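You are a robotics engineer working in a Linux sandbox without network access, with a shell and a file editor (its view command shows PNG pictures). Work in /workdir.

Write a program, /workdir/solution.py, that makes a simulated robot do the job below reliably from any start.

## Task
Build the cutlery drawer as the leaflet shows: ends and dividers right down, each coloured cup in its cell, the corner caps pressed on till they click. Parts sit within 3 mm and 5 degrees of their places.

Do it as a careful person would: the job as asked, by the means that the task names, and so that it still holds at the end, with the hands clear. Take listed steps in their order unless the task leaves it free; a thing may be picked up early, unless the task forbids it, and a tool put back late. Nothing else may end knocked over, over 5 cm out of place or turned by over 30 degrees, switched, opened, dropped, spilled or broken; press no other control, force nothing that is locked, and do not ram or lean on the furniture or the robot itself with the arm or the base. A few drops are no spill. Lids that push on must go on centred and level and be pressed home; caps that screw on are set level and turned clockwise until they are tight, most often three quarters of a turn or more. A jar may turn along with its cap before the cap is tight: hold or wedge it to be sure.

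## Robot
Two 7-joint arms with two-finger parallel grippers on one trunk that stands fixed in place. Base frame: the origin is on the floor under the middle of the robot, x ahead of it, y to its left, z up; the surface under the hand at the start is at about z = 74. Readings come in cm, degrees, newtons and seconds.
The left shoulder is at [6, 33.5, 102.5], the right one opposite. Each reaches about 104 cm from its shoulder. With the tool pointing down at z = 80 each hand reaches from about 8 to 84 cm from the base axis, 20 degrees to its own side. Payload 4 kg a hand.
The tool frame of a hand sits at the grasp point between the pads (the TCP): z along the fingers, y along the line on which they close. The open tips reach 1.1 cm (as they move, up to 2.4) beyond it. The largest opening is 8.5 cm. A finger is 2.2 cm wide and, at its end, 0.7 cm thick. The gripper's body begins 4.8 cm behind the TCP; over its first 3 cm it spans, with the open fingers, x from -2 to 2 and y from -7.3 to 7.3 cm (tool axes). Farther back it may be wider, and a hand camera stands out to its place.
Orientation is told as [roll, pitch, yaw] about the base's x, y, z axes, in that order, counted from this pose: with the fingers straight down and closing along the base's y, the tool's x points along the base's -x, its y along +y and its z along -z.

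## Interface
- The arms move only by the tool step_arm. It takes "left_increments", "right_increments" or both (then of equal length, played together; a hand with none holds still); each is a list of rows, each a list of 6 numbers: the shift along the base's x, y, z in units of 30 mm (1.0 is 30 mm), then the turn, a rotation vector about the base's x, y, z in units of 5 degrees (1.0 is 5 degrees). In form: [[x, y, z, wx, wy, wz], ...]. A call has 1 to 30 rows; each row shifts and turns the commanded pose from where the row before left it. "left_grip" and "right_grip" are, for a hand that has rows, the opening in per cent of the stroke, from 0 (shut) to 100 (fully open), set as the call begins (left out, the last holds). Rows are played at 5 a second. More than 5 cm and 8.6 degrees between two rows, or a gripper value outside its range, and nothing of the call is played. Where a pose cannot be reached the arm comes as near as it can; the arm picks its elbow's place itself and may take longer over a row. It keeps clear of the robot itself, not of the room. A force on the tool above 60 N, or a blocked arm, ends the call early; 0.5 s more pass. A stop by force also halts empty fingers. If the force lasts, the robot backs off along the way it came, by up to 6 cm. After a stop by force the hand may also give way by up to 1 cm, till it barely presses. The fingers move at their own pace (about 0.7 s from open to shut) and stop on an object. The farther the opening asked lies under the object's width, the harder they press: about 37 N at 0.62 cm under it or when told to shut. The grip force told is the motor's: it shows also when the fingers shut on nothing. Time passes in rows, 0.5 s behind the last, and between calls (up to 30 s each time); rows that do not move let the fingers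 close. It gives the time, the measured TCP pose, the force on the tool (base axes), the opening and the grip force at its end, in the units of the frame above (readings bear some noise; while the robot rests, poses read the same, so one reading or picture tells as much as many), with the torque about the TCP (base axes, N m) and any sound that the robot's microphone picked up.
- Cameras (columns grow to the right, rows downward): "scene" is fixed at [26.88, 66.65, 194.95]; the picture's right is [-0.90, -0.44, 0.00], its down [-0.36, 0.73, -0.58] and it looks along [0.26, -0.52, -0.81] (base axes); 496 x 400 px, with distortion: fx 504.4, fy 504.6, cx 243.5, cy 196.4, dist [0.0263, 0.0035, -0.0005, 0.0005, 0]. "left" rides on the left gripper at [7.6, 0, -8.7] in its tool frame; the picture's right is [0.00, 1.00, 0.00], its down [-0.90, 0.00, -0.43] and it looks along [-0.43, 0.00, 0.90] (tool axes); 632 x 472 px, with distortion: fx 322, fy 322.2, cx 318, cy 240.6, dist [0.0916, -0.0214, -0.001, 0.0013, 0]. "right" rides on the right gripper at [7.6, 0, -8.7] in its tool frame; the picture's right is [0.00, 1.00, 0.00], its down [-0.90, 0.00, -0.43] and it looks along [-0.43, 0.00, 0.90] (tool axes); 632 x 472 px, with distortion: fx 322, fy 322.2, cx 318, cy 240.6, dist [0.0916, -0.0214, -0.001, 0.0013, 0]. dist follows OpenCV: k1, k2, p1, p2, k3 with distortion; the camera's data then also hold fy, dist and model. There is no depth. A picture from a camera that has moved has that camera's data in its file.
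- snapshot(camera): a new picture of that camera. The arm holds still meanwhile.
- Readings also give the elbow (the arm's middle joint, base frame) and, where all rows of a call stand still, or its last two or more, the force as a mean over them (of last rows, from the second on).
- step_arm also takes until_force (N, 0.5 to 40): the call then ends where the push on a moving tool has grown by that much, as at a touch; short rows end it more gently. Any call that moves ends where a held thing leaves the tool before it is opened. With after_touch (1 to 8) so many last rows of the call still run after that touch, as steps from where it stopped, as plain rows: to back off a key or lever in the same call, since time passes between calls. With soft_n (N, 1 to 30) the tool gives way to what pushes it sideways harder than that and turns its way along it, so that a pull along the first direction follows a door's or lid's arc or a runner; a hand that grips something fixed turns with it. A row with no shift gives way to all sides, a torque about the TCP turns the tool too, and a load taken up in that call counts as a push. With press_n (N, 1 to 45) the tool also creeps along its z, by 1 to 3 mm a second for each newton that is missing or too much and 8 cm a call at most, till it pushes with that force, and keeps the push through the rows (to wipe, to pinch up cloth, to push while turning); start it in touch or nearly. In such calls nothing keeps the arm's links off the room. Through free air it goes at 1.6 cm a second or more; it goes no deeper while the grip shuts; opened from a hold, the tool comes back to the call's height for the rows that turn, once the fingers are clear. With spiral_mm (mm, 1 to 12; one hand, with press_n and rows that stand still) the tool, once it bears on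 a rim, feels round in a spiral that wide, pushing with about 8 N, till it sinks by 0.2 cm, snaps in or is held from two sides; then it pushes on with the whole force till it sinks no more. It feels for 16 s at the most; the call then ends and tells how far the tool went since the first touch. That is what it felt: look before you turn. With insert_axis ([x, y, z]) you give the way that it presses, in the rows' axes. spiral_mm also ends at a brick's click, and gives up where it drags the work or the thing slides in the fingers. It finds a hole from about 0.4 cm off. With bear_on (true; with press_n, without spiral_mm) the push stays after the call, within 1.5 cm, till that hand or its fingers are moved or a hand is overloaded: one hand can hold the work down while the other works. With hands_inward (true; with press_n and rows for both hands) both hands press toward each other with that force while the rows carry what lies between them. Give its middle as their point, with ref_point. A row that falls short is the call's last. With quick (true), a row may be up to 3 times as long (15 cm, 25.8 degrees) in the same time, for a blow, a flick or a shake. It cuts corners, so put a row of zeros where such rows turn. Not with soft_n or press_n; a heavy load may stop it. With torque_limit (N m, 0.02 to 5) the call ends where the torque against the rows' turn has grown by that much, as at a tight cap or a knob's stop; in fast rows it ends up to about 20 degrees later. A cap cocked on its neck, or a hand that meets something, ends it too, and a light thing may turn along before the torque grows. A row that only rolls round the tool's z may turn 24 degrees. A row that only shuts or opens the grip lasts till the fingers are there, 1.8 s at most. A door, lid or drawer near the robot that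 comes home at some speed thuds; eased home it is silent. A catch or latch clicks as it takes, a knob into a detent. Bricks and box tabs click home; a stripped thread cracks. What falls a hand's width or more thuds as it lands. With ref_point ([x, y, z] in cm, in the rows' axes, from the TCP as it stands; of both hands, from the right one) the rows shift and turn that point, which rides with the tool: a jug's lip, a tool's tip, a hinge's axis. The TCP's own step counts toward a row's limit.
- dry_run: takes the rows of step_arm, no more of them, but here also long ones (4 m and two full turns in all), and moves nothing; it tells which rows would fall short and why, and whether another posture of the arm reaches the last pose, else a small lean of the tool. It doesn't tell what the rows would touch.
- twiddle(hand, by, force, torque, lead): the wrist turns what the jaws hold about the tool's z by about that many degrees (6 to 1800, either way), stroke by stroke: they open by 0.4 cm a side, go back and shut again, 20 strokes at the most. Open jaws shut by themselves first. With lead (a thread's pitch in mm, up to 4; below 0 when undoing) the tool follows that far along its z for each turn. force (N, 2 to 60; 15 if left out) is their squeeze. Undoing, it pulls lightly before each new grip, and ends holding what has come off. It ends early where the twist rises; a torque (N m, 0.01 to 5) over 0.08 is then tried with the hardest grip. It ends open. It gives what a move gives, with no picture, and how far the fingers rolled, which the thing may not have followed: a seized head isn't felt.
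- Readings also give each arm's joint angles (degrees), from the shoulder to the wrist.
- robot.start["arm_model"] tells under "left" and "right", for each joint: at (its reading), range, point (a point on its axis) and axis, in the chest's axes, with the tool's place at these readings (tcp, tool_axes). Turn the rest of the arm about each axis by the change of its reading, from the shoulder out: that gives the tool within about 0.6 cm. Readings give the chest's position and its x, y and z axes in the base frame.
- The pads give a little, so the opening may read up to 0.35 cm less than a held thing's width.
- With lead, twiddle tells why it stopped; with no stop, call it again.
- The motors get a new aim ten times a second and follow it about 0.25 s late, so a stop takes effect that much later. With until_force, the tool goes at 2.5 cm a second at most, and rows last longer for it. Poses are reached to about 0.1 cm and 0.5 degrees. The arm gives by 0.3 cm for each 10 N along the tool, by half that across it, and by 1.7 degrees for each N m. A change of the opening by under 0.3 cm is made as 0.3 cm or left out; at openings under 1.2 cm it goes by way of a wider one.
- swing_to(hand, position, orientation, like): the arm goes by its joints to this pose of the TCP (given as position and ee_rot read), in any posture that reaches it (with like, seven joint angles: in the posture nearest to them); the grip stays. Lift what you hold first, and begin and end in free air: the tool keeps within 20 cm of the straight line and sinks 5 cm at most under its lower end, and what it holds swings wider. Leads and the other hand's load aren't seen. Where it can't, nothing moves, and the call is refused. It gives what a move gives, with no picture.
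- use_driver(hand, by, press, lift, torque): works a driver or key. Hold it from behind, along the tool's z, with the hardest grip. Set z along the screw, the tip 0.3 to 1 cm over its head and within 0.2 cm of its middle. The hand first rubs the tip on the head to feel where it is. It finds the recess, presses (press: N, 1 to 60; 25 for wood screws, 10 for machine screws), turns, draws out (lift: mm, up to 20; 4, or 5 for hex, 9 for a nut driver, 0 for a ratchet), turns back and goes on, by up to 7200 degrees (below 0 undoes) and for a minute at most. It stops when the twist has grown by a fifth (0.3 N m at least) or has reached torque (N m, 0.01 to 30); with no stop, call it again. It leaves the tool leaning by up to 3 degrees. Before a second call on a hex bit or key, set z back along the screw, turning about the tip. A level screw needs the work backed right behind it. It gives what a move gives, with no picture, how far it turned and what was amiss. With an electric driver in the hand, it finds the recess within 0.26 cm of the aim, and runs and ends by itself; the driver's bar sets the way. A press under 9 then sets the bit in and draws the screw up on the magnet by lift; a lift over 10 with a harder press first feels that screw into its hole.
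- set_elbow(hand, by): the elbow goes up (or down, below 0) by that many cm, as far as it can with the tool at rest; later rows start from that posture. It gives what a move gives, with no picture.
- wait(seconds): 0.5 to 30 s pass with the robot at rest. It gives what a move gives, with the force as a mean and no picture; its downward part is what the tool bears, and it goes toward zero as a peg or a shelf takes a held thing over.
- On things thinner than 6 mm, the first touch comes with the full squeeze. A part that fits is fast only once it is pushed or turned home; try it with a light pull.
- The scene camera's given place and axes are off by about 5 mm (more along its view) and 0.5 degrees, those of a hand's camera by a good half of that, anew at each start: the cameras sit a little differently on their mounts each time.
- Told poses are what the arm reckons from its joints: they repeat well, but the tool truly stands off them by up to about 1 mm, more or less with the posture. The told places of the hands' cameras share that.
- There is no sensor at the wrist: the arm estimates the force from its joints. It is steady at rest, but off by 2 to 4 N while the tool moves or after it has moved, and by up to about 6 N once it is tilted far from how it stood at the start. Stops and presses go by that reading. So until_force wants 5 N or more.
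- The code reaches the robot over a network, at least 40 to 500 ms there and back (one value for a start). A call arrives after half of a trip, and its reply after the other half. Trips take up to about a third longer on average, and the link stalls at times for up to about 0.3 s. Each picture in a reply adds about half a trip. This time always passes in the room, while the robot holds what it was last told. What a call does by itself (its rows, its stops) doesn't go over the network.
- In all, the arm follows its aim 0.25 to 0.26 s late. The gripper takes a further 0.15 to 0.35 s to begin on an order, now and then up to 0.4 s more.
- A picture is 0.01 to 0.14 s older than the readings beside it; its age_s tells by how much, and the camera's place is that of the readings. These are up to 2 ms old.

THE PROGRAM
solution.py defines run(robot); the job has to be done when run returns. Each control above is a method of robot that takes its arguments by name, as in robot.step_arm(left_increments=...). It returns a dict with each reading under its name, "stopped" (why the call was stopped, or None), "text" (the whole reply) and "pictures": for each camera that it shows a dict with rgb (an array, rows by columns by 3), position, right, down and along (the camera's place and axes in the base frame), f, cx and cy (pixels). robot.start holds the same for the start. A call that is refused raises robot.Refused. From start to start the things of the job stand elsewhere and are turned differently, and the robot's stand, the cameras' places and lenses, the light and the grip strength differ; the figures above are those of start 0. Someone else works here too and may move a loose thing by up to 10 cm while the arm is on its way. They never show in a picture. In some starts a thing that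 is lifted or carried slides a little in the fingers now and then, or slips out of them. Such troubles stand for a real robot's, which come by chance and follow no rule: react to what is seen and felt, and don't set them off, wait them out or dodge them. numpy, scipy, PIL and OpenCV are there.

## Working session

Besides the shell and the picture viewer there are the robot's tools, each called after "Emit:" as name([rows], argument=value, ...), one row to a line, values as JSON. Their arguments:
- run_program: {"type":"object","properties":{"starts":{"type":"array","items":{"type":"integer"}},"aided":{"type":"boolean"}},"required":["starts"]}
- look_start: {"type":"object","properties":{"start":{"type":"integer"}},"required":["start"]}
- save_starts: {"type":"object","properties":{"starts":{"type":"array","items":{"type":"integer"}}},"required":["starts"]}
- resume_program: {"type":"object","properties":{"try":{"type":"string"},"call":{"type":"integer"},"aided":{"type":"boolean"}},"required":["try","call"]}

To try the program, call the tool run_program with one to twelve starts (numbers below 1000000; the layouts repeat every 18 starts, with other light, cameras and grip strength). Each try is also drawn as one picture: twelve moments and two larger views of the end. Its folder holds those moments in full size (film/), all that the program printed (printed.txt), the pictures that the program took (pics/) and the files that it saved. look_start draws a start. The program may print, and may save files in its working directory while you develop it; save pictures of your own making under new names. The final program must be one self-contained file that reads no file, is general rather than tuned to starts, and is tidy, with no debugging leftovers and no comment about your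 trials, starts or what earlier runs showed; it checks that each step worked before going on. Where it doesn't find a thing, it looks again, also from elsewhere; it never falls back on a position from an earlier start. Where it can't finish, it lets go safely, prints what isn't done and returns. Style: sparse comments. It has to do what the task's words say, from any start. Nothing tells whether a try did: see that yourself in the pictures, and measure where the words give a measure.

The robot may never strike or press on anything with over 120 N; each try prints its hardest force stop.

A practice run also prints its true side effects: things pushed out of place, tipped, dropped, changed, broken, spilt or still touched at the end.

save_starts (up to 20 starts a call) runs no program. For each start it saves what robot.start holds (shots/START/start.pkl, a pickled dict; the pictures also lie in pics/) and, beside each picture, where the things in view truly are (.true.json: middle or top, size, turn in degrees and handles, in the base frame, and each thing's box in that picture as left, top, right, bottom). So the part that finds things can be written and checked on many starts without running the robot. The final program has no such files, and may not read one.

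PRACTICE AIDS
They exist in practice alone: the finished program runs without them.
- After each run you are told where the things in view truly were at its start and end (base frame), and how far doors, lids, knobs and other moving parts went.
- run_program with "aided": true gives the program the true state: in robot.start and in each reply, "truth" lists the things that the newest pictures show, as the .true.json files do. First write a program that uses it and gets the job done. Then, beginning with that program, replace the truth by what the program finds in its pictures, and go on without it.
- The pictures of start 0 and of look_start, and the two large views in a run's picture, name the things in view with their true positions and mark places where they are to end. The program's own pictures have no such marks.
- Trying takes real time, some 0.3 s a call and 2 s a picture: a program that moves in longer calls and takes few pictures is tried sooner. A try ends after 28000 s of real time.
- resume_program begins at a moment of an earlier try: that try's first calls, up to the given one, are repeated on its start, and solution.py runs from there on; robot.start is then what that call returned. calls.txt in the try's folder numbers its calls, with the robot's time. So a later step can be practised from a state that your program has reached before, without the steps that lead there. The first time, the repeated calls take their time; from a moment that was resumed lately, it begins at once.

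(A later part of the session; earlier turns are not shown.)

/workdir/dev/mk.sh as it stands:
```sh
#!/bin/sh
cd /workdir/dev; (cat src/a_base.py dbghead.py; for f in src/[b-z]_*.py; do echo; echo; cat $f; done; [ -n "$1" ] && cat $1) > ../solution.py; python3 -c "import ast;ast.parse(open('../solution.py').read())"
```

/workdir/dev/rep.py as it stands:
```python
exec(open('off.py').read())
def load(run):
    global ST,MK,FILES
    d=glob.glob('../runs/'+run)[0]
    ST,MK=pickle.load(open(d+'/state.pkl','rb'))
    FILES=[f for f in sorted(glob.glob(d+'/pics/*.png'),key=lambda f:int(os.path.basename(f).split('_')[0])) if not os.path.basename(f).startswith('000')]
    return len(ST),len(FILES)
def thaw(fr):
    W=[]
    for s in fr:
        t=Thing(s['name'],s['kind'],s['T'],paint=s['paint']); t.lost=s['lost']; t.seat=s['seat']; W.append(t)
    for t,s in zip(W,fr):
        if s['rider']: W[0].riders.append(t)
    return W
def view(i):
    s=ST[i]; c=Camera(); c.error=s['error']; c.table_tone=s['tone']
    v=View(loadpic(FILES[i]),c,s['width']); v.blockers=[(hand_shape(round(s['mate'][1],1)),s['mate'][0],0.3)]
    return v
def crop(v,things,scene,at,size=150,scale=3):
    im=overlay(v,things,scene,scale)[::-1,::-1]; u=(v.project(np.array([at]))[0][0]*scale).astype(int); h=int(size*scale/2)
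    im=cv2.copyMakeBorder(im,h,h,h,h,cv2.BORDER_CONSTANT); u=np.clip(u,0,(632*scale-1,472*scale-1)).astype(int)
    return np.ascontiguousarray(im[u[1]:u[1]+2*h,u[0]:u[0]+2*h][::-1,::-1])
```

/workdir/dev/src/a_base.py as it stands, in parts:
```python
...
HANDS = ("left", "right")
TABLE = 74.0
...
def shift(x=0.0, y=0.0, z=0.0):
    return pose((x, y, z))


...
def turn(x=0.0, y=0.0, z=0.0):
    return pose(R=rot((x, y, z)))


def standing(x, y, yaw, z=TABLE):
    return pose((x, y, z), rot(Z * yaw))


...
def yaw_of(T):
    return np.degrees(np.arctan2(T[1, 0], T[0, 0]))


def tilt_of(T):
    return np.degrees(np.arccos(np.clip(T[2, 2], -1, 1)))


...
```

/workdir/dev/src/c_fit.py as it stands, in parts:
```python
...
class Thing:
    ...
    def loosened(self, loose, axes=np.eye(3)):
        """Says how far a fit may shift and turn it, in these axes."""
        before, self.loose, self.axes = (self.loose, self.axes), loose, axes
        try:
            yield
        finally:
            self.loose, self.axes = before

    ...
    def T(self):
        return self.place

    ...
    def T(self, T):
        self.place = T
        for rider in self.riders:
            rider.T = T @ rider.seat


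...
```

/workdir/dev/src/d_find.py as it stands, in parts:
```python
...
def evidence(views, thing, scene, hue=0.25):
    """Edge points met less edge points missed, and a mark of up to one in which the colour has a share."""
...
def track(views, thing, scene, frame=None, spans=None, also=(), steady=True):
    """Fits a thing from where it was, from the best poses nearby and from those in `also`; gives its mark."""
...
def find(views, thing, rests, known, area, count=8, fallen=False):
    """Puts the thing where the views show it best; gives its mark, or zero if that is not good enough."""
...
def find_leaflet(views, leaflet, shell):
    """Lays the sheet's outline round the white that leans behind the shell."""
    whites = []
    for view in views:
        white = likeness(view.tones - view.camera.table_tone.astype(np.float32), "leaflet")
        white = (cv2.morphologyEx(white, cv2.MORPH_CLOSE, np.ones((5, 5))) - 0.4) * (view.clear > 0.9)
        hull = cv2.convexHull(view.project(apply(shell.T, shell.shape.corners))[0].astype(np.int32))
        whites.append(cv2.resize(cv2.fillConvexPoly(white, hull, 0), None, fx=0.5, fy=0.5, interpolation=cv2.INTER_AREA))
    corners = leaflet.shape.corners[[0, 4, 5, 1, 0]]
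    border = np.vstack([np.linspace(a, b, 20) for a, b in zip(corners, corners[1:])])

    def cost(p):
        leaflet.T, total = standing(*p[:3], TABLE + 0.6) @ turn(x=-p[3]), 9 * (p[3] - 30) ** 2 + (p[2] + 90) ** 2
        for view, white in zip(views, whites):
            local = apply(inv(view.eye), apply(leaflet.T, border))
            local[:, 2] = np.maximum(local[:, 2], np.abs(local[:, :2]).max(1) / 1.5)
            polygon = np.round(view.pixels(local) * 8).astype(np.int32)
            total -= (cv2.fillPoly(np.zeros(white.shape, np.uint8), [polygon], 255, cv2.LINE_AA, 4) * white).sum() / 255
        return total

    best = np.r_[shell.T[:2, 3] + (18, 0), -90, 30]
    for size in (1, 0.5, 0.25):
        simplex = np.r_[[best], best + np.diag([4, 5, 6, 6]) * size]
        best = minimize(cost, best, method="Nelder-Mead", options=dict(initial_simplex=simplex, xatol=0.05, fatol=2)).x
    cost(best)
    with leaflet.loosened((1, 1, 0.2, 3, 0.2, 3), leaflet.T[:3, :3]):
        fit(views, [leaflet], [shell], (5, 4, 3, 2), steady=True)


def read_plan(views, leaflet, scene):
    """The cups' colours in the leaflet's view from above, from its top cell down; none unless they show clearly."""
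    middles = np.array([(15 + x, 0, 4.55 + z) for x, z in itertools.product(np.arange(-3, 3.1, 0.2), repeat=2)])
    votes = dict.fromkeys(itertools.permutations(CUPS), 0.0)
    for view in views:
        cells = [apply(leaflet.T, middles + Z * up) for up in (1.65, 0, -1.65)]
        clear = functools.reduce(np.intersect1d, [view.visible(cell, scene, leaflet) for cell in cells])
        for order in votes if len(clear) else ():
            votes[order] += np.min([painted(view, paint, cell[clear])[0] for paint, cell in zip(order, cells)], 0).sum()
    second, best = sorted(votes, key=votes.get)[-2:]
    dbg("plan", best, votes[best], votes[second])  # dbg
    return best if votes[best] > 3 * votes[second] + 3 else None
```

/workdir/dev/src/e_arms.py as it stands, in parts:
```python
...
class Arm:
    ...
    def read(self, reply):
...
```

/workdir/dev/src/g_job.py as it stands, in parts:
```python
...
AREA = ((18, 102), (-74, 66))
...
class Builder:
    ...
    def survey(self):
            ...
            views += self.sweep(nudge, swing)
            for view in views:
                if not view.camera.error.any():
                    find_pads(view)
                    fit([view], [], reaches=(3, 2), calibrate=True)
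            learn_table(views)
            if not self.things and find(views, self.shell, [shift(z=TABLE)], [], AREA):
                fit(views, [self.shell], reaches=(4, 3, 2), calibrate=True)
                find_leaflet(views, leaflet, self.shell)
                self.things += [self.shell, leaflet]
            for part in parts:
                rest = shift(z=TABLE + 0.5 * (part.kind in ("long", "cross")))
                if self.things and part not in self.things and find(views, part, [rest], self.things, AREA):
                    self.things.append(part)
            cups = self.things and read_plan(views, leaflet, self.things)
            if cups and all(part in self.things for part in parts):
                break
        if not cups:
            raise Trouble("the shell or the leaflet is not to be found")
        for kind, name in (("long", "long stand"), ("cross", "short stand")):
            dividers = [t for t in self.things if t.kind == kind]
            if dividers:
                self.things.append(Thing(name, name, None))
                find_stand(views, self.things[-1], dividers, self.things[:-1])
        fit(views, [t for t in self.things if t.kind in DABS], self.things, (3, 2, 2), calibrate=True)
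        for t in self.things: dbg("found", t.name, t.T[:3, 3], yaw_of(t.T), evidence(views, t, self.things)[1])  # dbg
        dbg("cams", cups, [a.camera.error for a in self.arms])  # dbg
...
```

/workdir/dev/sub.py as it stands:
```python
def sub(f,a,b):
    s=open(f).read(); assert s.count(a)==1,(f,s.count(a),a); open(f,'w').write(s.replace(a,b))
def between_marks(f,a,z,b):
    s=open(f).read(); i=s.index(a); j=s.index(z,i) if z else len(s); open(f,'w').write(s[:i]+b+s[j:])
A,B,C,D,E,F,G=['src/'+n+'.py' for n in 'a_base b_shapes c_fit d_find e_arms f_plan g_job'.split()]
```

```bash
cd /workdir/dev; cat > z6.py <<'EOF'
exec(open('rep.py').read())
dbg=print
for run in sorted(glob.glob('../runs/058*')):
    load(os.path.basename(run))
    W=thaw(MK[0]['things']); leaf=W[1]
    cams={a:c for a,c in zip(HANDS,MK[0]['cams'])}
    vs=[]
    for i in range(12):
        v=view(i); v.camera.error,v.camera.table_tone=cams[ST[i]['hand']]; vs.append(v)
    find_leaflet(vs,leaf,W[0])
    print(run[-3:], leaf.T[:3,3], round(yaw_of(leaf.T),1), round(tilt_of(leaf.T),1), np.round(evidence(vs,leaf,W[:2]),2))
    t0=time.time()
    leaf.T=standing(*leaf.T[:2,3],yaw_of(leaf.T),TABLE+0.7)@turn(x=-29.5)
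    with leaf.loosened((1, 1, 0.2, 1, 0.2, 3), leaf.T[:3, :3]):
        m=track(vs,leaf,W[:1],standing(*leaf.T[:2,3],yaw_of(leaf.T)),(0.6,3,0,0,0,7))
    print('   ', leaf.T[:3,3], round(yaw_of(leaf.T),1), round(tilt_of(leaf.T),1), np.round(evidence(vs,leaf,W[:2]),2),round(time.time()-t0,1))
EOF
python3 z6.py; cat src/e_arms.py
```

```text
101 [94.647  7.454 74.645] -94.3 29.6 [330.2    0.96]
    [94.651  7.454 74.639] -94.3 29.6 [330.2    0.96] 0.7
102 [84.228 -3.458 74.645] -91.6 29.4 [498.6    0.86]
    [84.227 -3.461 74.645] -91.6 29.4 [498.31   0.86] 1.2
103 [84.976  3.243 74.721] -87.4 29.5 [524.83   0.81]
    [84.975  3.24  74.721] -87.4 29.5 [522.83   0.81] 1.1
104 [86.907  0.892 74.792] -85.4 32.9 [35.56  0.52]
    [84.561  0.91  74.647] -91.0 29.4 [596.6    0.88] 0.8
105 [94.728 -7.791 74.755] -87.5 28.5 [462.9    0.97]
    [94.712 -7.79  74.77 ] -87.5 28.9 [470.7    0.98] 0.5
106 [81.457  1.44  74.741] -91.5 29.7 [452.8    0.84]
    [81.461  1.445 74.727] -91.4 29.6 [461.4    0.85] 0.8
107 [ 83.138 -23.237  74.691] -89.3 30.1 [475.3    0.87]
    [ 83.138 -23.24   74.688] -89.3 30.1 [474.7    0.87] 1.2
108 [86.865 -5.75  74.785] -88.9 29.6 [491.8    0.92]
    [86.869 -5.742 74.775] -88.9 29.6 [500.     0.92] 1.1
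109 [84.611  8.403 74.621] -95.4 29.6 [695.9    0.91]
    [84.613  8.403 74.616] -95.4 29.6 [699.5    0.92] 0.8
110 [ 80.13  -11.499  74.625] -88.1 29.9 [745.9    0.87]
    [ 80.133 -11.501  74.617] -88.1 29.8 [745.1    0.87] 0.8
111 [81.137 -4.077 74.718] -89.6 29.6 [675.43   0.87]
    [81.146 -4.06  74.701] -89.7 29.6 [678.6    0.87] 0.8
112 [80.279 -9.924 74.598] -86.5 29.6 [733.3    0.87]
    [80.28  -9.924 74.596] -86.5 29.6 [733.3    0.87] 0.8
# ---------------------------------------------------------------- the arms

SHOULDER = {"left": np.array([6.0, 33.5, 102.5]), "right": np.array([6.0, -33.5, 102.5])}
SIDE = {"left": 1, "right": -1}
UPPER_ARM, FOREARM, WRIST, STRETCH, STOOP, OPEN = 42.08, 31.43, 30.95, 72.6, 9.0, 8.5
PARKING, ELBOW_UP = np.array([31, 70, 100]), [-54, 21, 0, 89, 0, 70, 0]
HAND_BALLS = np.array([(0, 3, -1, 3), (0, -3, -1, 3), (0, 3, -6, 4), (0, -3, -6, 4), (0, 0, -11, 5.5), (7.5, 0, -10, 4),
                       (-5, 0, -10, 3.5), (0, 0, -18, 5.5), (6, 0, -16, 4.5), (0, 0, -25, 5.5), (0, 0, -31, 6.5)])
# extra height, a bow toward the robot, and whether the tool stands upright on the way
DETOURS = ((0, 0, 0), (0, 0, 1), (4, 0, 0), (0, 10, 0), (4, 8, 1), (9, 0, 0), (5, 10, 0), (9, 0, 1), (15, 0, 0), (11, 12, 1),
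           (5, 22, 0), (5, 22, 1), (21, 8, 0), (17, 20, 1))


class Trouble(Exception):
    pass


FAULTS = (Trouble, ValueError, IndexError, cv2.error)


def tool_pose(p, twist=0.0, swing=(0, 0, 0)):
    return pose(p, rot(swing) @ rot(Z * twist) @ DOWN)


def twist_and_swing(T):
    axis = np.array([T[1, 2], -T[0, 2], 0.0])
    swing = axis / max(norm(axis), 1e-9) * np.degrees(np.arccos(np.clip(-T[2, 2], -1, 1)))
    return yaw_of(rot(-swing) @ T[:3, :3] @ DOWN), swing


def viewing(target, heading, elevation, distance, roll=0.0, pan=0.0):
    """The tool pose whose camera has the target just clear of the fingers."""
    R = rot(Z * heading) @ rot(Y * (elevation - 64.5)) @ DOWN @ MOUNT[:3, :3] @ rot(Z * roll)
    return pose(np.asarray(target) + distance * (0.17 * R[:, 1] - R[:, 2]), R @ rot(Y * pan)) @ inv(MOUNT)


def posture(hand, T):
    """With the elbow up: the shoulder-wrist distance, the wrist's bend, its roll from the stop, and the elbow."""
    span = T[..., :3, 3] - WRIST * T[..., :3, 2] - SHOULDER[hand]
    length = np.linalg.norm(span, axis=-1, keepdims=True)
    along = np.clip((UPPER_ARM ** 2 - FOREARM ** 2 + length ** 2) / (2 * length), 0, UPPER_ARM - 0.1)
    elbow = span * along / length + unit(Z - span * span[..., 2:] / length ** 2) * np.sqrt(UPPER_ARM ** 2 - along ** 2)
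    x, y, z = np.einsum("...i,...ij->j...", unit(elbow - span), T[..., :3, :3])
    return length[..., 0], np.degrees(np.arctan2(np.hypot(x, y), -z)), np.degrees(np.arctan2(y, x)) % 360, SHOULDER[hand] + elbow


def reach_limits(height):
    """How near and how far the wrist may be at that height over the shoulder; nearer, the upper arm tips over."""
    return STOOP + np.sqrt(np.maximum(FOREARM ** 2 - (UPPER_ARM - 1 - height) ** 2, 0)), np.sqrt(np.maximum(STRETCH ** 2 - height ** 2, 0))


def strain(hand, T):
    """How awkward poses are for an arm; infinite where they are out of reach."""
    length, bend, roll, _ = posture(hand, T)
    span = T[..., :3, 3] - WRIST * T[..., :3, 2] - SHOULDER[hand]
    cramp = reach_limits(span[..., 2])[0] - np.linalg.norm(span[..., :2], axis=-1)
    spare = 180 - abs(roll - 180)
    excesses = ((length - 68) / 3, (35 - bend) / 12, (70 - spare) / 35, (cramp + 2) / 4)
    cost = sum(np.maximum(0, excess) ** 2 for excess in excesses)
    return np.where((26 < length) & (length < STRETCH) & (cramp < 6) & (10 < bend) & (bend < 112) & (spare > 16), cost, np.inf)


def within_reach(hand, T):
    span = T[:3, 3] - WRIST * T[:3, 2] - SHOULDER[hand]
    near, far = reach_limits(span[2])
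    return shift(*unit(span[:2]) * (np.clip(norm(span[:2]), near, far - 0.01) - norm(span[:2]))) @ T


def balls(hand, T, elbow=None):
    """An arm as spheres: x, y, z and radius."""
    elbow = posture(hand, T)[3] if elbow is None else elbow
    links = np.r_[np.linspace(T[:3, 3] - WRIST * T[:3, 2], elbow, 5)[1:], np.linspace(elbow, SHOULDER[hand], 5)[1:]]
    return np.r_[np.c_[apply(T, HAND_BALLS[:, :3]), HAND_BALLS[:, 3]], np.c_[links, np.full(len(links), 6.0)]]


def ball_gap(A, B):
    return (np.linalg.norm(A[:, None, :3] - B[:, :3], axis=2) - A[:, 3:] - B[:, 3]).min()


def clearance(points, things, most=3.0):
    """The least distance of the points from the things, if under `most`."""
    for thing in things:
        shape, corners = thing.shape, apply(thing.T, thing.shape.corners)
        near = points[points[:, 2] < corners[:, 2].max() + most]
        near = apply(inv(thing.T), near[((near > corners.min(0) - most) & (near < corners.max(0) + most)).all(1)])
        near = near[((near > shape.lo - most) & (near < shape.hi + most)).all(1)]
        if len(near):
            most = min(most, shape.distance(near).min())
        if most <= 0:
            break
    return most


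def cells(points):
    """Where points lie on a map of the table, a centimetre to the cell."""
    return tuple(np.clip(np.round(points[..., axis] + 100).astype(int), 0, 229) for axis in (0, 1))


def terrain(things):
    heights = np.full((230, 230), TABLE, np.float32)
    for thing in things:
        points = apply(thing.T, thing.shape.skin)
        np.maximum.at(heights, cells(points), points[:, 2])
    return heights


def arched(heights):
    """The lowest arch over the heights."""
    steps = np.arange(len(heights))
    piers = [0]
    while piers[-1] < steps[-1]:
        at = piers[-1]
        piers.append(at + 1 + np.argmax((heights[at + 1:] - heights[at]) / (steps[at + 1:] - at)))
    return np.interp(steps, piers, heights[piers])


def between(A, B, step, angle=8.0):
    change = gap(A, B)
    count = int(max(norm(change[:3]) / step, norm(change[3:]) / angle)) + 1
    return [moved(A, change * (i + 1) / count) for i in range(count)]


def rows_of(poses):
    return [(gap(A, B) / (3, 3, 3, 5, 5, 5)).tolist() for A, B in zip(poses, poses[1:])]


class Arm:
    """One arm, its camera and what it holds. Every move starts from the measured pose."""

    def __init__(self, robot, hand, things):
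        self.robot, self.hand, self.things = robot, hand, things
        self.camera, self.mate, self.last_view, self.heard = Camera(), None, None, ""
        self.load, self.grasp, self.hold, self.squeezed, self.fumbles = None, None, None, OPEN, 0
        self.read(robot.start)

    def read(self, reply):
        hand = self.hand
        turned = Rotation.from_euler("xyz", reply[hand + "_ee_rot"], degrees=True).as_matrix()
        self.put(pose(reply[hand + "_position"], turned @ DOWN))
        self.width = reply[hand + "_width"]
        self.force = np.array(reply[hand + "_contact_force"])
        self.joints = np.array(reply[hand + "_joint angles"])
        self.roll, self.flipped = 180 - SIDE[hand] * self.joints[6], self.joints[5] < 0
        self.elbow = np.array(reply[hand + "_elbow"])
        self.heard += str(reply.get("heard", ""))
        self.clock = reply["clock"]  # dbg

    def put(self, T):
        self.T = T
        if self.load:
            self.load.T = T @ inv(self.hold)

    @contextlib.contextmanager
    def supposed_at(self, T):
        before = self.T
        self.put(T)
        try:
            yield
        finally:
            self.put(before)

    def slack(self):
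        """How far the load may have shifted and turned in the fingers."""
        if self.load.kind == "cap":
            return self.load.loosened((0.05, 0.05, 0.3, 1.0, 1.0, 0.1))
        return self.load.loosened((0.3, 0.08, 0.3, 0.6, 2.2, 0.6), self.T[:3, :3])

    def headroom(self):
        """How high the load is carried over things: about as far as it can slide down in the fingers."""
        return max(1.8, self.grasp.depth * self.grasp.seats - 0.3)

    def take(self, thing, grasp):
        self.load, self.grasp, self.hold, self.fumbles = thing, grasp, grasp.T, 0

    def drop(self):
        """Notes that the load has gone from the fingers."""
        thing, self.load = self.load, None
        thing.lost = True
        dbg("    dropped at", thing.T[:3, 3])  # dbg
        raise Trouble(f"the {thing.name} slipped out")

    def play(self, poses, width=None, **options):
        """Runs through the poses; tells whether something stopped the arm."""
        rows = rows_of([self.T] + poses)
        if width is not None:
            options[self.hand + "_grip"] = float(np.clip(width / OPEN * 100, 0, 100))
        for first in range(0, len(rows), 30):
            try:
                reply = self.robot.step_arm(**{self.hand + "_increments": rows[first:first + 30]}, **options)
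            except self.robot.Refused as refusal:
                raise Trouble(f"a move was refused: {refusal}") from None
            self.read(reply)
            self.mate.read(reply)
            if reply["stopped"] or "heard" in reply: dbg("   ", self.hand, reply["clock"], str(reply["stopped"]).replace("the force on the tool changed by as much as was asked; the commanded pose now lies on the row's line, as far along as the tool got", "force")[:170], reply.get("heard", ""), self.force, self.width)  # dbg
            for arm in (self, self.mate):
                if arm.load and (arm.width < arm.squeezed - 0.3 or arm is self and "left the tool" in str(reply["stopped"])):
                    arm.drop()
            if reply["stopped"]:
                return True
            if norm(gap(self.T, poses[min(first + 30, len(rows)) - 1])[:3]) > 3:
                dbg("    short", [l for l in reply["text"].split("\n") if "row" in l], reply[self.hand + "_joint angles"])  # dbg
                return True
        return False

    def line(self, goal, step=2.0, rest=1, **options):
        return self.play(between(self.T, goal, step) + [goal] * rest, **options)

    def grip(self, width):
        self.play([self.T] * 2, width)
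        self.squeezed = self.width

    def look(self):
        picture = self.robot.snapshot(camera=self.hand)["pictures"][self.hand]
        view = View(picture, self.camera, self.width)
        view.blockers = [(hand_shape(round(self.mate.width, 1)), self.mate.T, 0.3)]
        if self.last_view and norm(gap(self.last_view.tool, view.tool)) < 0.3:
            view.error = self.last_view.error
        self.last_view = view
        self.put(view.tool)
        dump(self)  # dbg
        return view

    def imagine(self, T):
        view = copy.copy(self.last_view)
        view.tool, view.error, view.width = T, np.zeros(6), self.width if self.load else OPEN
        view.blockers = [(hand_shape(round(self.mate.width, 1)), self.mate.T, 0.3)]
        return view

    def obstacles(self):
        return [t for t in self.things if t is not self.load and not t.lost]

    def apart(self, poses):
        """How near the arm and its load come to the other arm."""
        mate = balls(self.mate.hand, self.mate.T, self.mate.elbow)
        load = apply(inv(self.hold), self.load.shape.skin[::20]) if self.load else np.zeros((1, 3))
        return min(ball_gap(np.r_[balls(self.hand, T), np.c_[apply(T, load), np.zeros(len(load))]], mate) for T in poses)

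    def skin(self, width):
        """Points on the hand and its load, in the tool's axes."""
        hand = hand_shape(round(width, 1)).skin
        return np.r_[hand, apply(inv(self.hold), self.load.shape.skin[::2])] if self.load else hand

    def room(self, poses, width):
        """How near the hand and its load come to the things and the table."""
        skin = self.skin(width)
        points = np.vstack([apply(T, skin) for T in poses])
        return min(clearance(points, self.obstacles()), points[:, 2].min() - TABLE)

    def can_follow(self, poses):
        some = poses[::-1][::len(poses) // 30 + 1][::-1]
        try:
            return "short" not in self.robot.dry_run(**{self.hand + "_increments": rows_of([self.T] + some)})["text"]
        except self.robot.Refused:
            return False

    def route(self, goal, width, least_bend=0):
        """Up, across and down, a load as low as is safe, with the wrist turning the way its stop allows."""
        (twist, swing), (last_twist, last_swing) = twist_and_swing(self.T), twist_and_swing(goal)
        spin = last_twist - twist
        spin += 360 * round(((posture(self.hand, goal)[2] + 180 * self.flipped) % 360 - self.roll - spin) / 360)
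        start, end, skin = self.T[:3, 3], goal[:3, 3], self.skin(width)
        near_things = min(self.room([self.T], width), self.room([goal], width), 1.3) - 0.3
        near_mate = min(self.apart([self.T, goal]) - 0.3, 3)
        floor = cv2.dilate(terrain(self.obstacles()), cv2.getStructuringElement(cv2.MORPH_ELLIPSE, (7, 7)))
        floor = floor + self.headroom() if self.load else np.maximum(floor + 2.5, TABLE + 9)
        pace, twirl = (2.2, 4.4) if self.load else (4.4, 8.0)
        for lift, inward, upright in DETOURS:
            turning = abs(spin) + (norm(swing) + norm(last_swing) if upright else norm(last_swing - swing))
            count = int(max((norm(end - start) + 2 * inward) / pace, turning / twirl)) + 2
            across = [within_reach(self.hand, tool_pose(start + (end - start) * s - X * inward * np.sin(np.pi * s), twist + spin * s,
                                                        (swing + (last_swing - swing) * s) * (1 - upright * np.sin(np.pi * s))))
                      for s in np.linspace(0, 1, count + 1)]
            lifts = arched(np.array([max(lift, (floor[cells(p)] - p[:, 2]).max()) for p in (apply(T, skin) for T in across)]))
            across = [within_reach(self.hand, raised(T, height)) for T, height in zip(across, lifts)]
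            up, down = between(self.T, across[0], min(pace, 3)), between(across[-1], goal, min(pace, 3))
            across = [T for A, B in zip(across, across[1:]) for T in between(A, B, 4.8, 8.5)]
            path = up + up[-1:] * int(lifts[0] > 0.5) + across + across[-1:] * int(lifts[-1] > 0.5) + down
            bends = posture(self.hand, np.array([self.T] + path))[1]
            bent = bends.min() >= min(least_bend, bends[0] - 3, bends[-1] - 3)
            if bent and self.apart(path) > near_mate and self.room(path, width) > near_things:
                if self.can_follow(path):
                    return path
                dbg("    cannot follow", self.hand, lift, inward, upright)  # dbg
        return None

    def follow(self, path, width=None):
        """Goes along a route; tells whether the hand got there."""
        stopped = self.play(path + path[-1:], width)
        if stopped and not self.load:
            self.line(self.T @ shift(z=-2))
        miss = gap(self.T, path[-1])
        if norm(self.elbow - posture(self.hand, self.T)[3]) > 18 or self.joints[1] < 5 or self.flipped: dbg("    elbow off", self.hand, self.clock, self.elbow, posture(self.hand, self.T)[3], self.joints, self.T[:3, 3])  # dbg
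        if norm(miss[:3]) > 1.0 or norm(miss[3:]) > 3: dbg("    travel miss", self.hand, miss, self.roll, posture(self.hand, path[-1])[:3])  # dbg
        return not stopped and norm(miss[:3]) < 1.0 and norm(miss[3:]) < 3

    def visit(self, goal):
        """Tries once to get the open hand to a pose, without straightening the wrist, which may flip it."""
        if self.flipped:
            self.park()
        free = strain(self.hand, goal) < np.inf and self.apart([goal]) > 3 and self.room([goal], OPEN) > 2
        path = free and self.route(goal, OPEN, 17)
        return bool(path) and self.follow(path, OPEN)

    def travel(self, goal, width=None):
        for _ in range(4):
            if self.flipped:
                self.park()
            if not self.mate.load and self.apart([goal]) < 4:
                self.mate.park()
            widest = max(self.width, width or 0)
            path = self.route(goal, widest, 14) or self.route(goal, widest)
            if path and self.follow(path, width):
                return
            if not path and not self.mate.load and not self.mate.parked():
                self.mate.park()
            elif not path and self.load:
                break
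            elif not path and self.parked():
                self.unwind()
            elif not path:
                self.park()
        raise Trouble(f"the {self.hand} hand has no free way")

    def parked(self):
        return norm(self.T[:3, 3] - PARKING * (1, SIDE[self.hand], 1)) < 2

    def sidestep(self, goal):
        """A short straight way that gains room from the other arm, or else ground toward the goal."""
        twist, swing = twist_and_swing(self.T)
        ends = [within_reach(self.hand, tool_pose(self.T[:3, 3] + 8 * unit(np.array(way)), twist, swing * share))
                for way in itertools.product((-1, 0, 1), repeat=3) for share in (1, 0.6)]
        near_mate, near_things = min(self.apart([self.T]) - 0.3, 2), min(self.room([self.T], self.width), 2.5) - 0.3
        ends.sort(key=lambda T: norm(gap(T, goal)[:3]) / 2 - min(self.apart([T]), 8) + min(strain(self.hand, T), 12) / 4)
        for path in (between(self.T, end, 2.5) for end in ends[:30]):
            if self.apart(path) > near_mate and self.room(path, self.width) > near_things and self.can_follow(path):
                return path
        return None

    def park(self, tries=9):
        """Takes an empty hand out of the way; if the other one bars it, the two give way by turns."""
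        for attempt in range(tries):
            if self.parked() or self.load:
                break
            goal = tool_pose(PARKING * (1, SIDE[self.hand], 1), 45 * SIDE[self.hand] + np.clip(self.roll, 70, 290) + 180 * self.flipped)
            if attempt % 2:
                self.mate.park(1)
            if path := self.route(goal, self.width) or self.sidestep(goal):
                self.follow(path)
        twisted = self.flipped or self.joints[1] < 0 or norm(self.elbow - posture(self.hand, self.T)[3]) > 17
        if twisted and self.parked() and not self.load:
            self.unwind()

    def unwind(self):
        """Swings a parked arm into the posture that the plans count on."""
        with contextlib.suppress(self.robot.Refused):
            self.read(self.robot.swing_to(hand=self.hand, position=(PARKING * (1.0, SIDE[self.hand], 1)).tolist(),
                                          orientation=[0, 0, -135 * SIDE[self.hand]], like=ELBOW_UP))
        dbg("    unwound", self.hand, self.joints)  # dbg
```

```bash
cd /workdir/dev; cat src/f_plan.py
```

```text
# ---------------------------------------------------------------- planning

# an edge to grip: a point on it, the way out, the line on which the fingers close, and what is tried there
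Edge = collections.namedtuple("Edge", "point out closing width depths alongs leans")
Grasp = collections.namedtuple("Grasp", "cost T width depth seats swings", defaults=[False, False])
Move = collections.namedtuple("Move", "cost arm grasp start end goal onward", defaults=[None] * 6)
SPREAD, NEAR = (0, 6.4, -6.4), (0, 3.2, -3.2)


def plate_edges(normal, thickness, height, alongs):
    return ([Edge(Z * height, Z, normal, thickness, (3.4,), alongs, 45), Edge(Z * 0, -Z, normal, thickness, (3.4,), SPREAD, 18)]
            + [Edge((out * thickness + Z * height) / 2, out, Z, height, (thickness - 0.07, thickness - 0.22), SPREAD, 18)
               for out in (normal, -normal)])


HANDLE = Edge((-6.1, 0, 5.0), -X, Z, 0.8, (2.0,), (0,), 18)
# the first edge of each part is the one by which it is set in
EDGES = {"back": plate_edges(X, 1.2, 6.7, SPREAD), "cross": plate_edges(Y, 0.6, 5.5, SPREAD),
         "long": plate_edges(Y, 0.6, 5.5, (0, 2, -3, -6.4, 8.7, -10)),
         "front": [Edge((-2.3, 0, 9.2), Z, X, 1.6, (2.25,), NEAR, 45), Edge((-1.25, 0, 0), -Z, X, 3.7, (3.0,), NEAR, 18),
                   Edge((0.6, 0, 3.35), X, Z, 6.7, (1.6,), NEAR, 18), HANDLE],
         "cup": [Edge(Z * 6.6, Z, Y, 5.6, (1.8,), (0,), 45)], "cap": [Edge(Z * 1.3, Z, Y, 2.1, (1.1, 0.75), (0,), 36)]}
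# parts that can be gripped from all round: the width, and how far the fingertips go past the middle
ROUND = {"cup": (5.5, (0.6,)), "cap": (2.1, (0.7, 0.38, 0.0))}
CAP_ROLLS = (0, 9, -9, 18, -18, 27, -27)
CUP_DROP, LET_GO, SLACKS = 2.2, 0.9, (2.2, 1.5, 0.8)
REGRIP, HANDOVER = 3.0, 9.0
AIR = np.array([pose(spot, R) for R in Rotation.random(700, 0).as_matrix() for spot in itertools.product((44, 54), (-12, 0, 12), (90, 99))])


def alike(thing, T):
    """The poses in which a thing looks the same."""
    count = {"cross": 2, "cup": 4, "cap": 36}.get(thing.kind, 1)
    return [T @ turn(z=360 * i / count) for i in range(count)]


@functools.lru_cache(None)
def grasps(kind):
    """Tool poses in a part's axes, leaning about the line on which the fingers close."""
    found = []
    for rank, e in enumerate(EDGES[kind]):
        frame = pose(e.point, np.stack([np.cross(e.closing, e.out), e.closing, e.out], 1))
        twists = (0,) if kind in ROUND else (0, 180)
        for twist, along, depth, lean in itertools.product(twists, e.alongs, e.depths, range(-e.leans, e.leans + 1, 9)):
            slope = np.radians(lean)
            tip = shift(along - 0.5 * depth * np.tan(slope), 0, 1.1 * abs(np.sin(slope)) - depth)
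            T = frame @ tip @ pose(R=rot(Y * lean) @ rot(Z * twist) @ DOWN) @ shift(z=-tip_reach(e.width))
            cost = (lean / (12 if rank else 25)) ** 2 + 0.4 * abs(along) + e.depths[0] - depth
            found.append(Grasp(cost, T, e.width, depth, rank == 0, e is HANDLE))
    if kind in ROUND:
        shape, (width, pasts) = SHAPES[kind], ROUND[kind]
        for angle, past in itertools.product(range(0, 360, 15), pasts):
            T = pose(shape.middle, rot(Y * angle) @ DOWN) @ shift(z=past - tip_reach(width))
            found.append(Grasp(1 + 2 * (pasts[0] - past), T, width, shape.hi.max() / 2 + past + 1))
    return found


def release_poses(thing, seat):
    """Where the fingers may let a part go for it to end on its seat, with a cost for each."""
    if thing.kind == "cap":
        return [((roll / 9) ** 2, raised(T, 0.1 + 0.017 * abs(roll)) @ turn(x=roll)) for T in alike(thing, seat) for roll in CAP_ROLLS]
    return [(0, raised(T, CUP_DROP * (thing.kind == "cup"))) for T in alike(thing, seat)]


def backed_off(tool, distance):
    """The tool drawn back off a thing: as nearly upward as its fingers allow."""
    return pose(unit(Z - tool[:3, 1] * tool[2, 1]) * distance) @ tool


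def misgiving(tools, mishaps):
    """The cost of trying again near where it has gone wrong before."""
    return sum(3 * np.exp(-(((tools - T)[..., :3, :] / (0.6, 0.6, 0.6, 3)) ** 2).sum((-1, -2))) for T in mishaps)


def effort(arm, tools, mishaps):
    """The cost of working at these poses."""
    return (strain(arm.hand, tools) + strain(arm.hand, raised(tools, 8))) / 2 + 4 * tools[..., 2, 1] ** 2 + misgiving(tools, mishaps)


def above_table(tools, width):
    boxes = hand_shape(round(width, 1)).boxes
    up = tools[..., 2, :3]
    return tools[..., 2, 3] - TABLE + (up @ boxes.mean(2).T - np.abs(up) @ np.ptp(boxes, axis=2).T / 2).min(-1)


def fits_in(tool, widths, obstacles, margin=0.1):
    """Whether the hand has room at these openings and distances off the pose."""
    return all(clearance(apply(backed_off(tool, off), hand_shape(round(min(width, OPEN), 1)).skin), obstacles, 0.8) >= margin + off / 12
               for width, off in widths)


def opening(tool, grasp, obstacles):
    """The widest opening with which the fingers get round a thing, or None."""
    for width in np.minimum(np.add(grasp.width, SLACKS), OPEN):
        if fits_in(tool, ((grasp.width, 0), (width, 0), (width, 3)), obstacles) and above_table(tool, width) > 0:
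            return width
    return None


def blind(tool, obstacles):
    """Whether something hides the place of a grip from the hand's camera as it comes near."""
    spot, eye = apply(tool, [Z * 1.2]), apply(backed_off(tool, 3), MOUNT[:3, 3])
    return any(t.shape.hides(apply(inv(t.T), spot), apply(inv(t.T), eye), 0.0)[0] for t in obstacles)


def can_let_go(tool, grasp, obstacles):
    return fits_in(tool, ((grasp.width + LET_GO, 0.25), (grasp.width, 0), (grasp.width + LET_GO, 3)), obstacles)


def free_places(thing, table, obstacles):
    """Poses on the known part of the table that a part may be put down in, with a cost for each."""
    spots = np.argwhere(table[::4, ::4]) * 4.0 - 100
    room = cv2.distanceTransform((terrain(obstacles) < TABLE + 0.2).astype(np.uint8), cv2.DIST_L2, 3)
    places = []
    lying = round(tilt_of(thing.T) / 90) * 90
    for roll in {0, 90 * bool(lying), lying} if thing.kind in ROUND else {0}:
        yaws = range(0, 360, 20) if roll == 90 or thing.kind not in ROUND else (0, 30, 60)[:3 if thing.kind == "cup" else 1]
        for spot, rest in itertools.product(spots, [turn(z=yaw) @ resting(thing, roll) for yaw in yaws]):
            T = shift(*spot) @ rest
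            under = cells(apply(T, thing.shape.skin[::7]))
            free = room[under].min()
            if free > (3.5 if thing.kind in ROUND else 2.2) and table[under].mean() > 0.9:
                places.append((max(0, 6 - free) / 2 + norm(gap(T, thing.T)[:2]) / 40, T))
    return places


class Planner:
    """Finds the first move of the cheapest chain of grips that gets a part to one of its goals."""

    def __init__(self, arms, thing):
        self.thing, self.holder = thing, next((arm for arm in arms if arm.load is thing), None)
        self.obstacles = [t for t in arms[0].things if t is not thing and not t.lost]
        self.grips = [(arm, grasp) for arm in arms for grasp in grasps(thing.kind)]
        if self.holder:
            self.takes = [(np.inf, None)] * len(self.grips) + [(0, thing.T)]
            self.grips.append((self.holder, self.holder.grasp._replace(cost=0, T=self.holder.hold)))
        else:
            self.takes = [self.easiest(*grip, [(0, T) for T in alike(thing, thing.T)], True) for grip in self.grips]
        self.fees = np.array([grasp.cost for _, grasp in self.grips])
        self.first = self.fees + [cost for cost, _ in self.takes]
        self.meetings = {}

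    def costs(self, arm, grasp, poses, taking):
        tools = poses @ grasp.T
        height = above_table(tools, grasp.width)
        clear = height > (0.02 if taking or self.thing.kind != "cap" else -0.9)
        return np.where(clear, effort(arm, tools, self.thing.mishaps) + 30 * np.maximum(0, -0.3 - height), np.inf)

    def easiest(self, arm, grasp, places, taking):
        """The cheapest of the places at which the arm can take the part that way, or let it go."""
        costs = self.costs(arm, grasp, np.array([T for _, T in places]), taking) + [cost for cost, _ in places]
        best = (np.inf, None)
        for i in np.argsort(costs):
            if costs[i] >= best[0]:
                break
            tool = places[i][1] @ grasp.T
            width = opening(tool, grasp, self.obstacles) if taking else can_let_go(tool, grasp, self.obstacles)
            cost = costs[i]
            if taking and width:
                cost += 2 * max(0, min(OPEN, grasp.width + 1.5) - width) + 3 * blind(tool, self.obstacles)
            if width and cost < best[0]:
                best = (cost, places[i][1])
        return best

    def move(self, g, cost, end, goal, onward=None):
        return Move(cost, *self.grips[g], self.takes[g][1], end, goal, onward)

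    def put_away(self, table):
        cost, T = self.easiest(*self.grips[-1], free_places(self.thing, table, self.obstacles) or [(np.inf, np.eye(4))], False)
        return self.move(-1, cost, "table", T)

    def meeting(self, give, take):
        """Where in the air one grip can pass the part to the other, and the cost."""
        (giver, old), (taker, new) = self.grips[give], self.grips[take]
        hand = Thing("hand", "pads", old.T)
        hand.shape = hand_shape(round(min(old.width + 1.5, OPEN), 1))
        skin = hand_shape(round(new.width + SLACKS[0], 1)).skin
        if clearance(np.vstack([apply(new.T @ shift(z=-off), skin) for off in (0, 4)]), [hand], 1) < 0.9:
            return np.inf, None
        costs = self.aloft(give) + self.aloft(take)
        for i in np.argsort(costs)[:20]:
            tools = AIR[i] @ old.T, AIR[i] @ new.T
            points = np.r_[apply(AIR[i], self.thing.shape.skin), apply(tools[0], hand.shape.skin), apply(tools[1], skin)]
            ours, theirs = balls(giver.hand, tools[0]), balls(taker.hand, tools[1] @ shift(z=-10))
            if (costs[i] < np.inf and min(clearance(points, self.obstacles), points[:, 2].min() - TABLE) > 2.5
                    and ball_gap(ours, theirs) > 0.5 and ball_gap(ours[7:], balls(taker.hand, tools[1])[7:]) > 4
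                    and strain(taker.hand, tools[1] @ shift(z=-10)) < np.inf):
                return HANDOVER + costs[i], AIR[i]
        return np.inf, None

    @functools.lru_cache(None)
    def aloft(self, g):
        """What it costs to hold the part with that grip at each of the poses in the air."""
        arm, grasp = self.grips[g]
        tools = AIR @ grasp.T
        slant, bend = 1 + tools[:, 2, 2], posture(arm.hand, tools)[1]
        costs = strain(arm.hand, tools) + 3 * slant ** 2 + np.maximum(0, bend / 7 - 12) ** 2 + (AIR[:, 2, 3] - TABLE) / 25
        steady = (slant < 0.8) & (tools[:, 0, 2] < 0.55) & (np.abs(tools[:, 2, 1]) < (0.2 if grasp.swings else 1))
        return np.where(steady, costs + misgiving(tools, self.thing.mishaps), np.inf)

    def plan(self, goals, table):
        puts = [self.easiest(arm, grasp, goals, False) if grasp.seats else (np.inf, None) for arm, grasp in self.grips]
        last = np.array([cost for cost, _ in puts])
        g = np.argmin(self.first + last)
        direct = self.move(g, self.first[g] + last[g], "seat", puts[g][1])
        places = direct.cost > 6 and self.first.min() + last.min() < np.inf and free_places(self.thing, table, self.obstacles)
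        if not places:
            return direct
        poses = np.array([alike(self.thing, T)[::3 if self.thing.kind == "cap" else 1] for _, T in places])
        lay, lift = (np.array([self.costs(*grip, poses, taking) for grip in self.grips]) for taking in (False, True))
        tolls = np.array([cost for cost, _ in places]) + REGRIP + 2 * (self.thing.kind in ("cross", "long"))
        passes = self.passes()
        for _ in range(400):
            to_go, laying, lifting = last, lay.min(2), lift.min(2)
            for _ in range(3):
                onward = lifting + (self.fees + to_go)[:, None]
                by_table = laying + onward.min(0) + tolls
                to_go = np.minimum(last, by_table.min(1))
            by_air = passes + self.fees + to_go
            g = np.argmin(self.first + np.minimum(to_go, by_air.min(1)))
            total, take = self.first[g] + min(to_go[g], by_air[g].min()), np.argmin(by_air[g])
            if total >= direct.cost:
                break
            move, sound = None, True
            if by_air[g, take] < to_go[g]:
                if (g, take) not in self.meetings:
                    passes[g, take], self.meetings[g, take] = self.meeting(g, take)
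                    continue
                move, g = self.move(g, total, "air", self.meetings[g, take], self.grips[take][1]), take
            for _ in range(3):
                if sound and to_go[g] < last[g]:
                    s = np.argmin(by_table[g])
                    h = np.argmin(onward[:, s])
                    a, b = np.argmin(lay[g, s]), np.argmin(lift[h, s])
                    move = move or self.move(g, total, "table", poses[s, a])
                    if not can_let_go(poses[s, a] @ self.grips[g][1].T, self.grips[g][1], self.obstacles):
                        lay[g, s, a], sound = np.inf, False
                    if not opening(poses[s, b] @ self.grips[h][1].T, self.grips[h][1], self.obstacles):
                        lift[h, s, b], sound = np.inf, False
                    tolls[s] += not sound
                    g = h
            if sound and move:
                return move
        return direct

    def passes(self):
        """The least that passing the part from each grip to each other one may cost."""
        passes = np.full((len(self.grips),) * 2, np.inf)
        for give, take in itertools.product(np.flatnonzero(self.first < np.inf), range(len(self.grips) - bool(self.holder))):
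            (giver, old), (taker, new) = self.grips[give], self.grips[take]
            if self.thing.kind not in ROUND and giver is not taker and new.seats and not old.seats and norm(gap(old.T, new.T)[:3]) > 5:
                passes[give, take] = HANDOVER + (self.aloft(give) + self.aloft(take)).min()
        return passes
```

```bash
cd /workdir/dev; cat > ed7.py <<'EOF'
exec(open('sub.py').read())
sub(D,'''    def cost(p):
        leaflet.T, total = standing(*p[:3], TABLE + 0.6) @ turn(x=-p[3]), 9 * (p[3] - 30) ** 2 + (p[2] + 90) ** 2
''','''    def cost(p):
        leaflet.T, total = standing(*p, TABLE + 0.7) @ turn(x=-29.5), (p[2] + 90) ** 2
''')
between_marks(D,"    best = np.r_[shell.T[:2, 3] + (18, 0)","def read_plan",'''    best = np.r_[shell.T[:2, 3] + (18, 0), -90]
    for size in (1, 0.5, 0.25):
        simplex = np.r_[[best], best + np.diag([4, 5, 6]) * size]
        best = minimize(cost, best, method="Nelder-Mead", options=dict(initial_simplex=simplex, xatol=0.05, fatol=2)).x
    cost(best)
    with leaflet.loosened((1, 1, 0.2, 1, 0.2, 3), leaflet.T[:3, :3]):
        track(views, leaflet, [shell], standing(*best), (0.6, 3, 0, 0, 0, 7))


''')
sub(G,'''                find_leaflet(views, leaflet, self.shell)
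                self.things += [self.shell, leaflet]
            for part in parts:
                rest = shift(z=TABLE + 0.5 * (part.kind in ("long", "cross")))
                if self.things and part not in self.things and find(views, part, [rest], self.things, AREA):
                    self.things.append(part)
            cups = self.things and read_plan(views, leaflet, self.things)
''','''                self.things += [self.shell, leaflet]
            if not self.things:
                continue
            find_leaflet(views, leaflet, self.shell)
            for part in parts:
                rest = shift(z=TABLE + 0.5 * (part.kind in ("long", "cross")))
                if part not in self.things and find(views, part, [rest], self.things, AREA):
                    self.things.append(part)
            cups = read_plan(views, leaflet, self.things)
''')
EOF
python3 ed7.py; python3 z5.py 2>&1 | grep -v "^plan.*e-[12]" ; ./mk.sh; cat sc.py
```

```text
101 [94.663  7.475 74.571] -94.2 29.3 0.99
    [94.654  7.454 74.641] -94.3 29.6 0.96
102 [84.222 -3.466 74.651] -91.6 29.5 0.86
    [84.227 -3.456 74.649] -91.6 29.4 0.86
103 [85.006  3.268 74.671] -87.4 29.3 0.87
    [84.978  3.292 74.721] -87.5 29.5 0.88
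104 [87.475  0.831 73.775] -85.8 21.6 0.5
    [84.59   0.949 74.606] -91.0 29.4 0.89
105 [94.73  -7.805 74.725] -87.5 28.7 0.98
    [94.715 -7.792 74.771] -87.5 28.9 0.98
106 [81.448  1.447 74.703] -91.5 29.6 0.86
    [81.515  1.442 74.713] -91.3 29.5 0.88
107 [ 83.121 -23.228  74.679] -89.3 30.1 0.88
    [ 83.162 -23.219  74.695] -89.3 30.0 0.89
108 [86.879 -5.741 74.745] -88.9 29.5 0.93
    [86.869 -5.754 74.78 ] -88.9 29.6 0.92
109 [84.663  8.429 74.525] -95.3 29.3 0.91
    [84.617  8.408 74.613] -95.4 29.6 0.92
110 [ 80.144 -11.502  74.609] -88.1 29.7 0.9
    [ 80.13  -11.498  74.628] -88.1 29.9 0.88
111 [81.14  -4.107 74.712] -89.6 29.5 0.85
    [81.151 -4.054 74.693] -89.7 29.7 0.87
112 [80.274 -9.943 74.609] -86.5 29.6 0.88
    [80.276 -9.89  74.605] -86.4 29.6 0.87
# brief of runs: python3 sc.py 031
import sys,glob,re
for d in sorted(glob.glob('../runs/'+sys.argv[1]+'*')):
    L=open(d+'/log.txt').read().split('\n'); print('#####',d[8:],'layout',int(d.split('start')[1])%18,'snaps',sum('snap' in l for l in L),[l for l in L if l.startswith('==')][-1])
    step='';n=0;cf=0;seen={};shown=0
    for k,l in enumerate(L):
        if l.startswith('=='):
            if (n>8 or cf>20) and shown<40: print('   ',step,'measures',n,'cannot',cf); shown+=1
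            step=l[:26];n=0;cf=0
        n+=l.startswith('   at'); cf+='cannot follow' in l
        if re.search(r'!!|search|miss| short \[|blocked|limit|unwound|Traceback|Error|shove',l) or l.startswith(' plan') and ' seat ' not in l:
            key=re.sub(r'[-\d.\s]','',l); seen[key]=seen.get(key,0)+1
            if seen[key]<=3 and shown<40: print('  ',k,re.sub(r'\s+',' ',l.strip())[:130]); shown+=1
    r=[float(re.search(r'\[ *(\S+)',l).group(1)) for l in L if 'review' in l and '[' in l]
    print('   review min',min(r or [0]),len(r))
```

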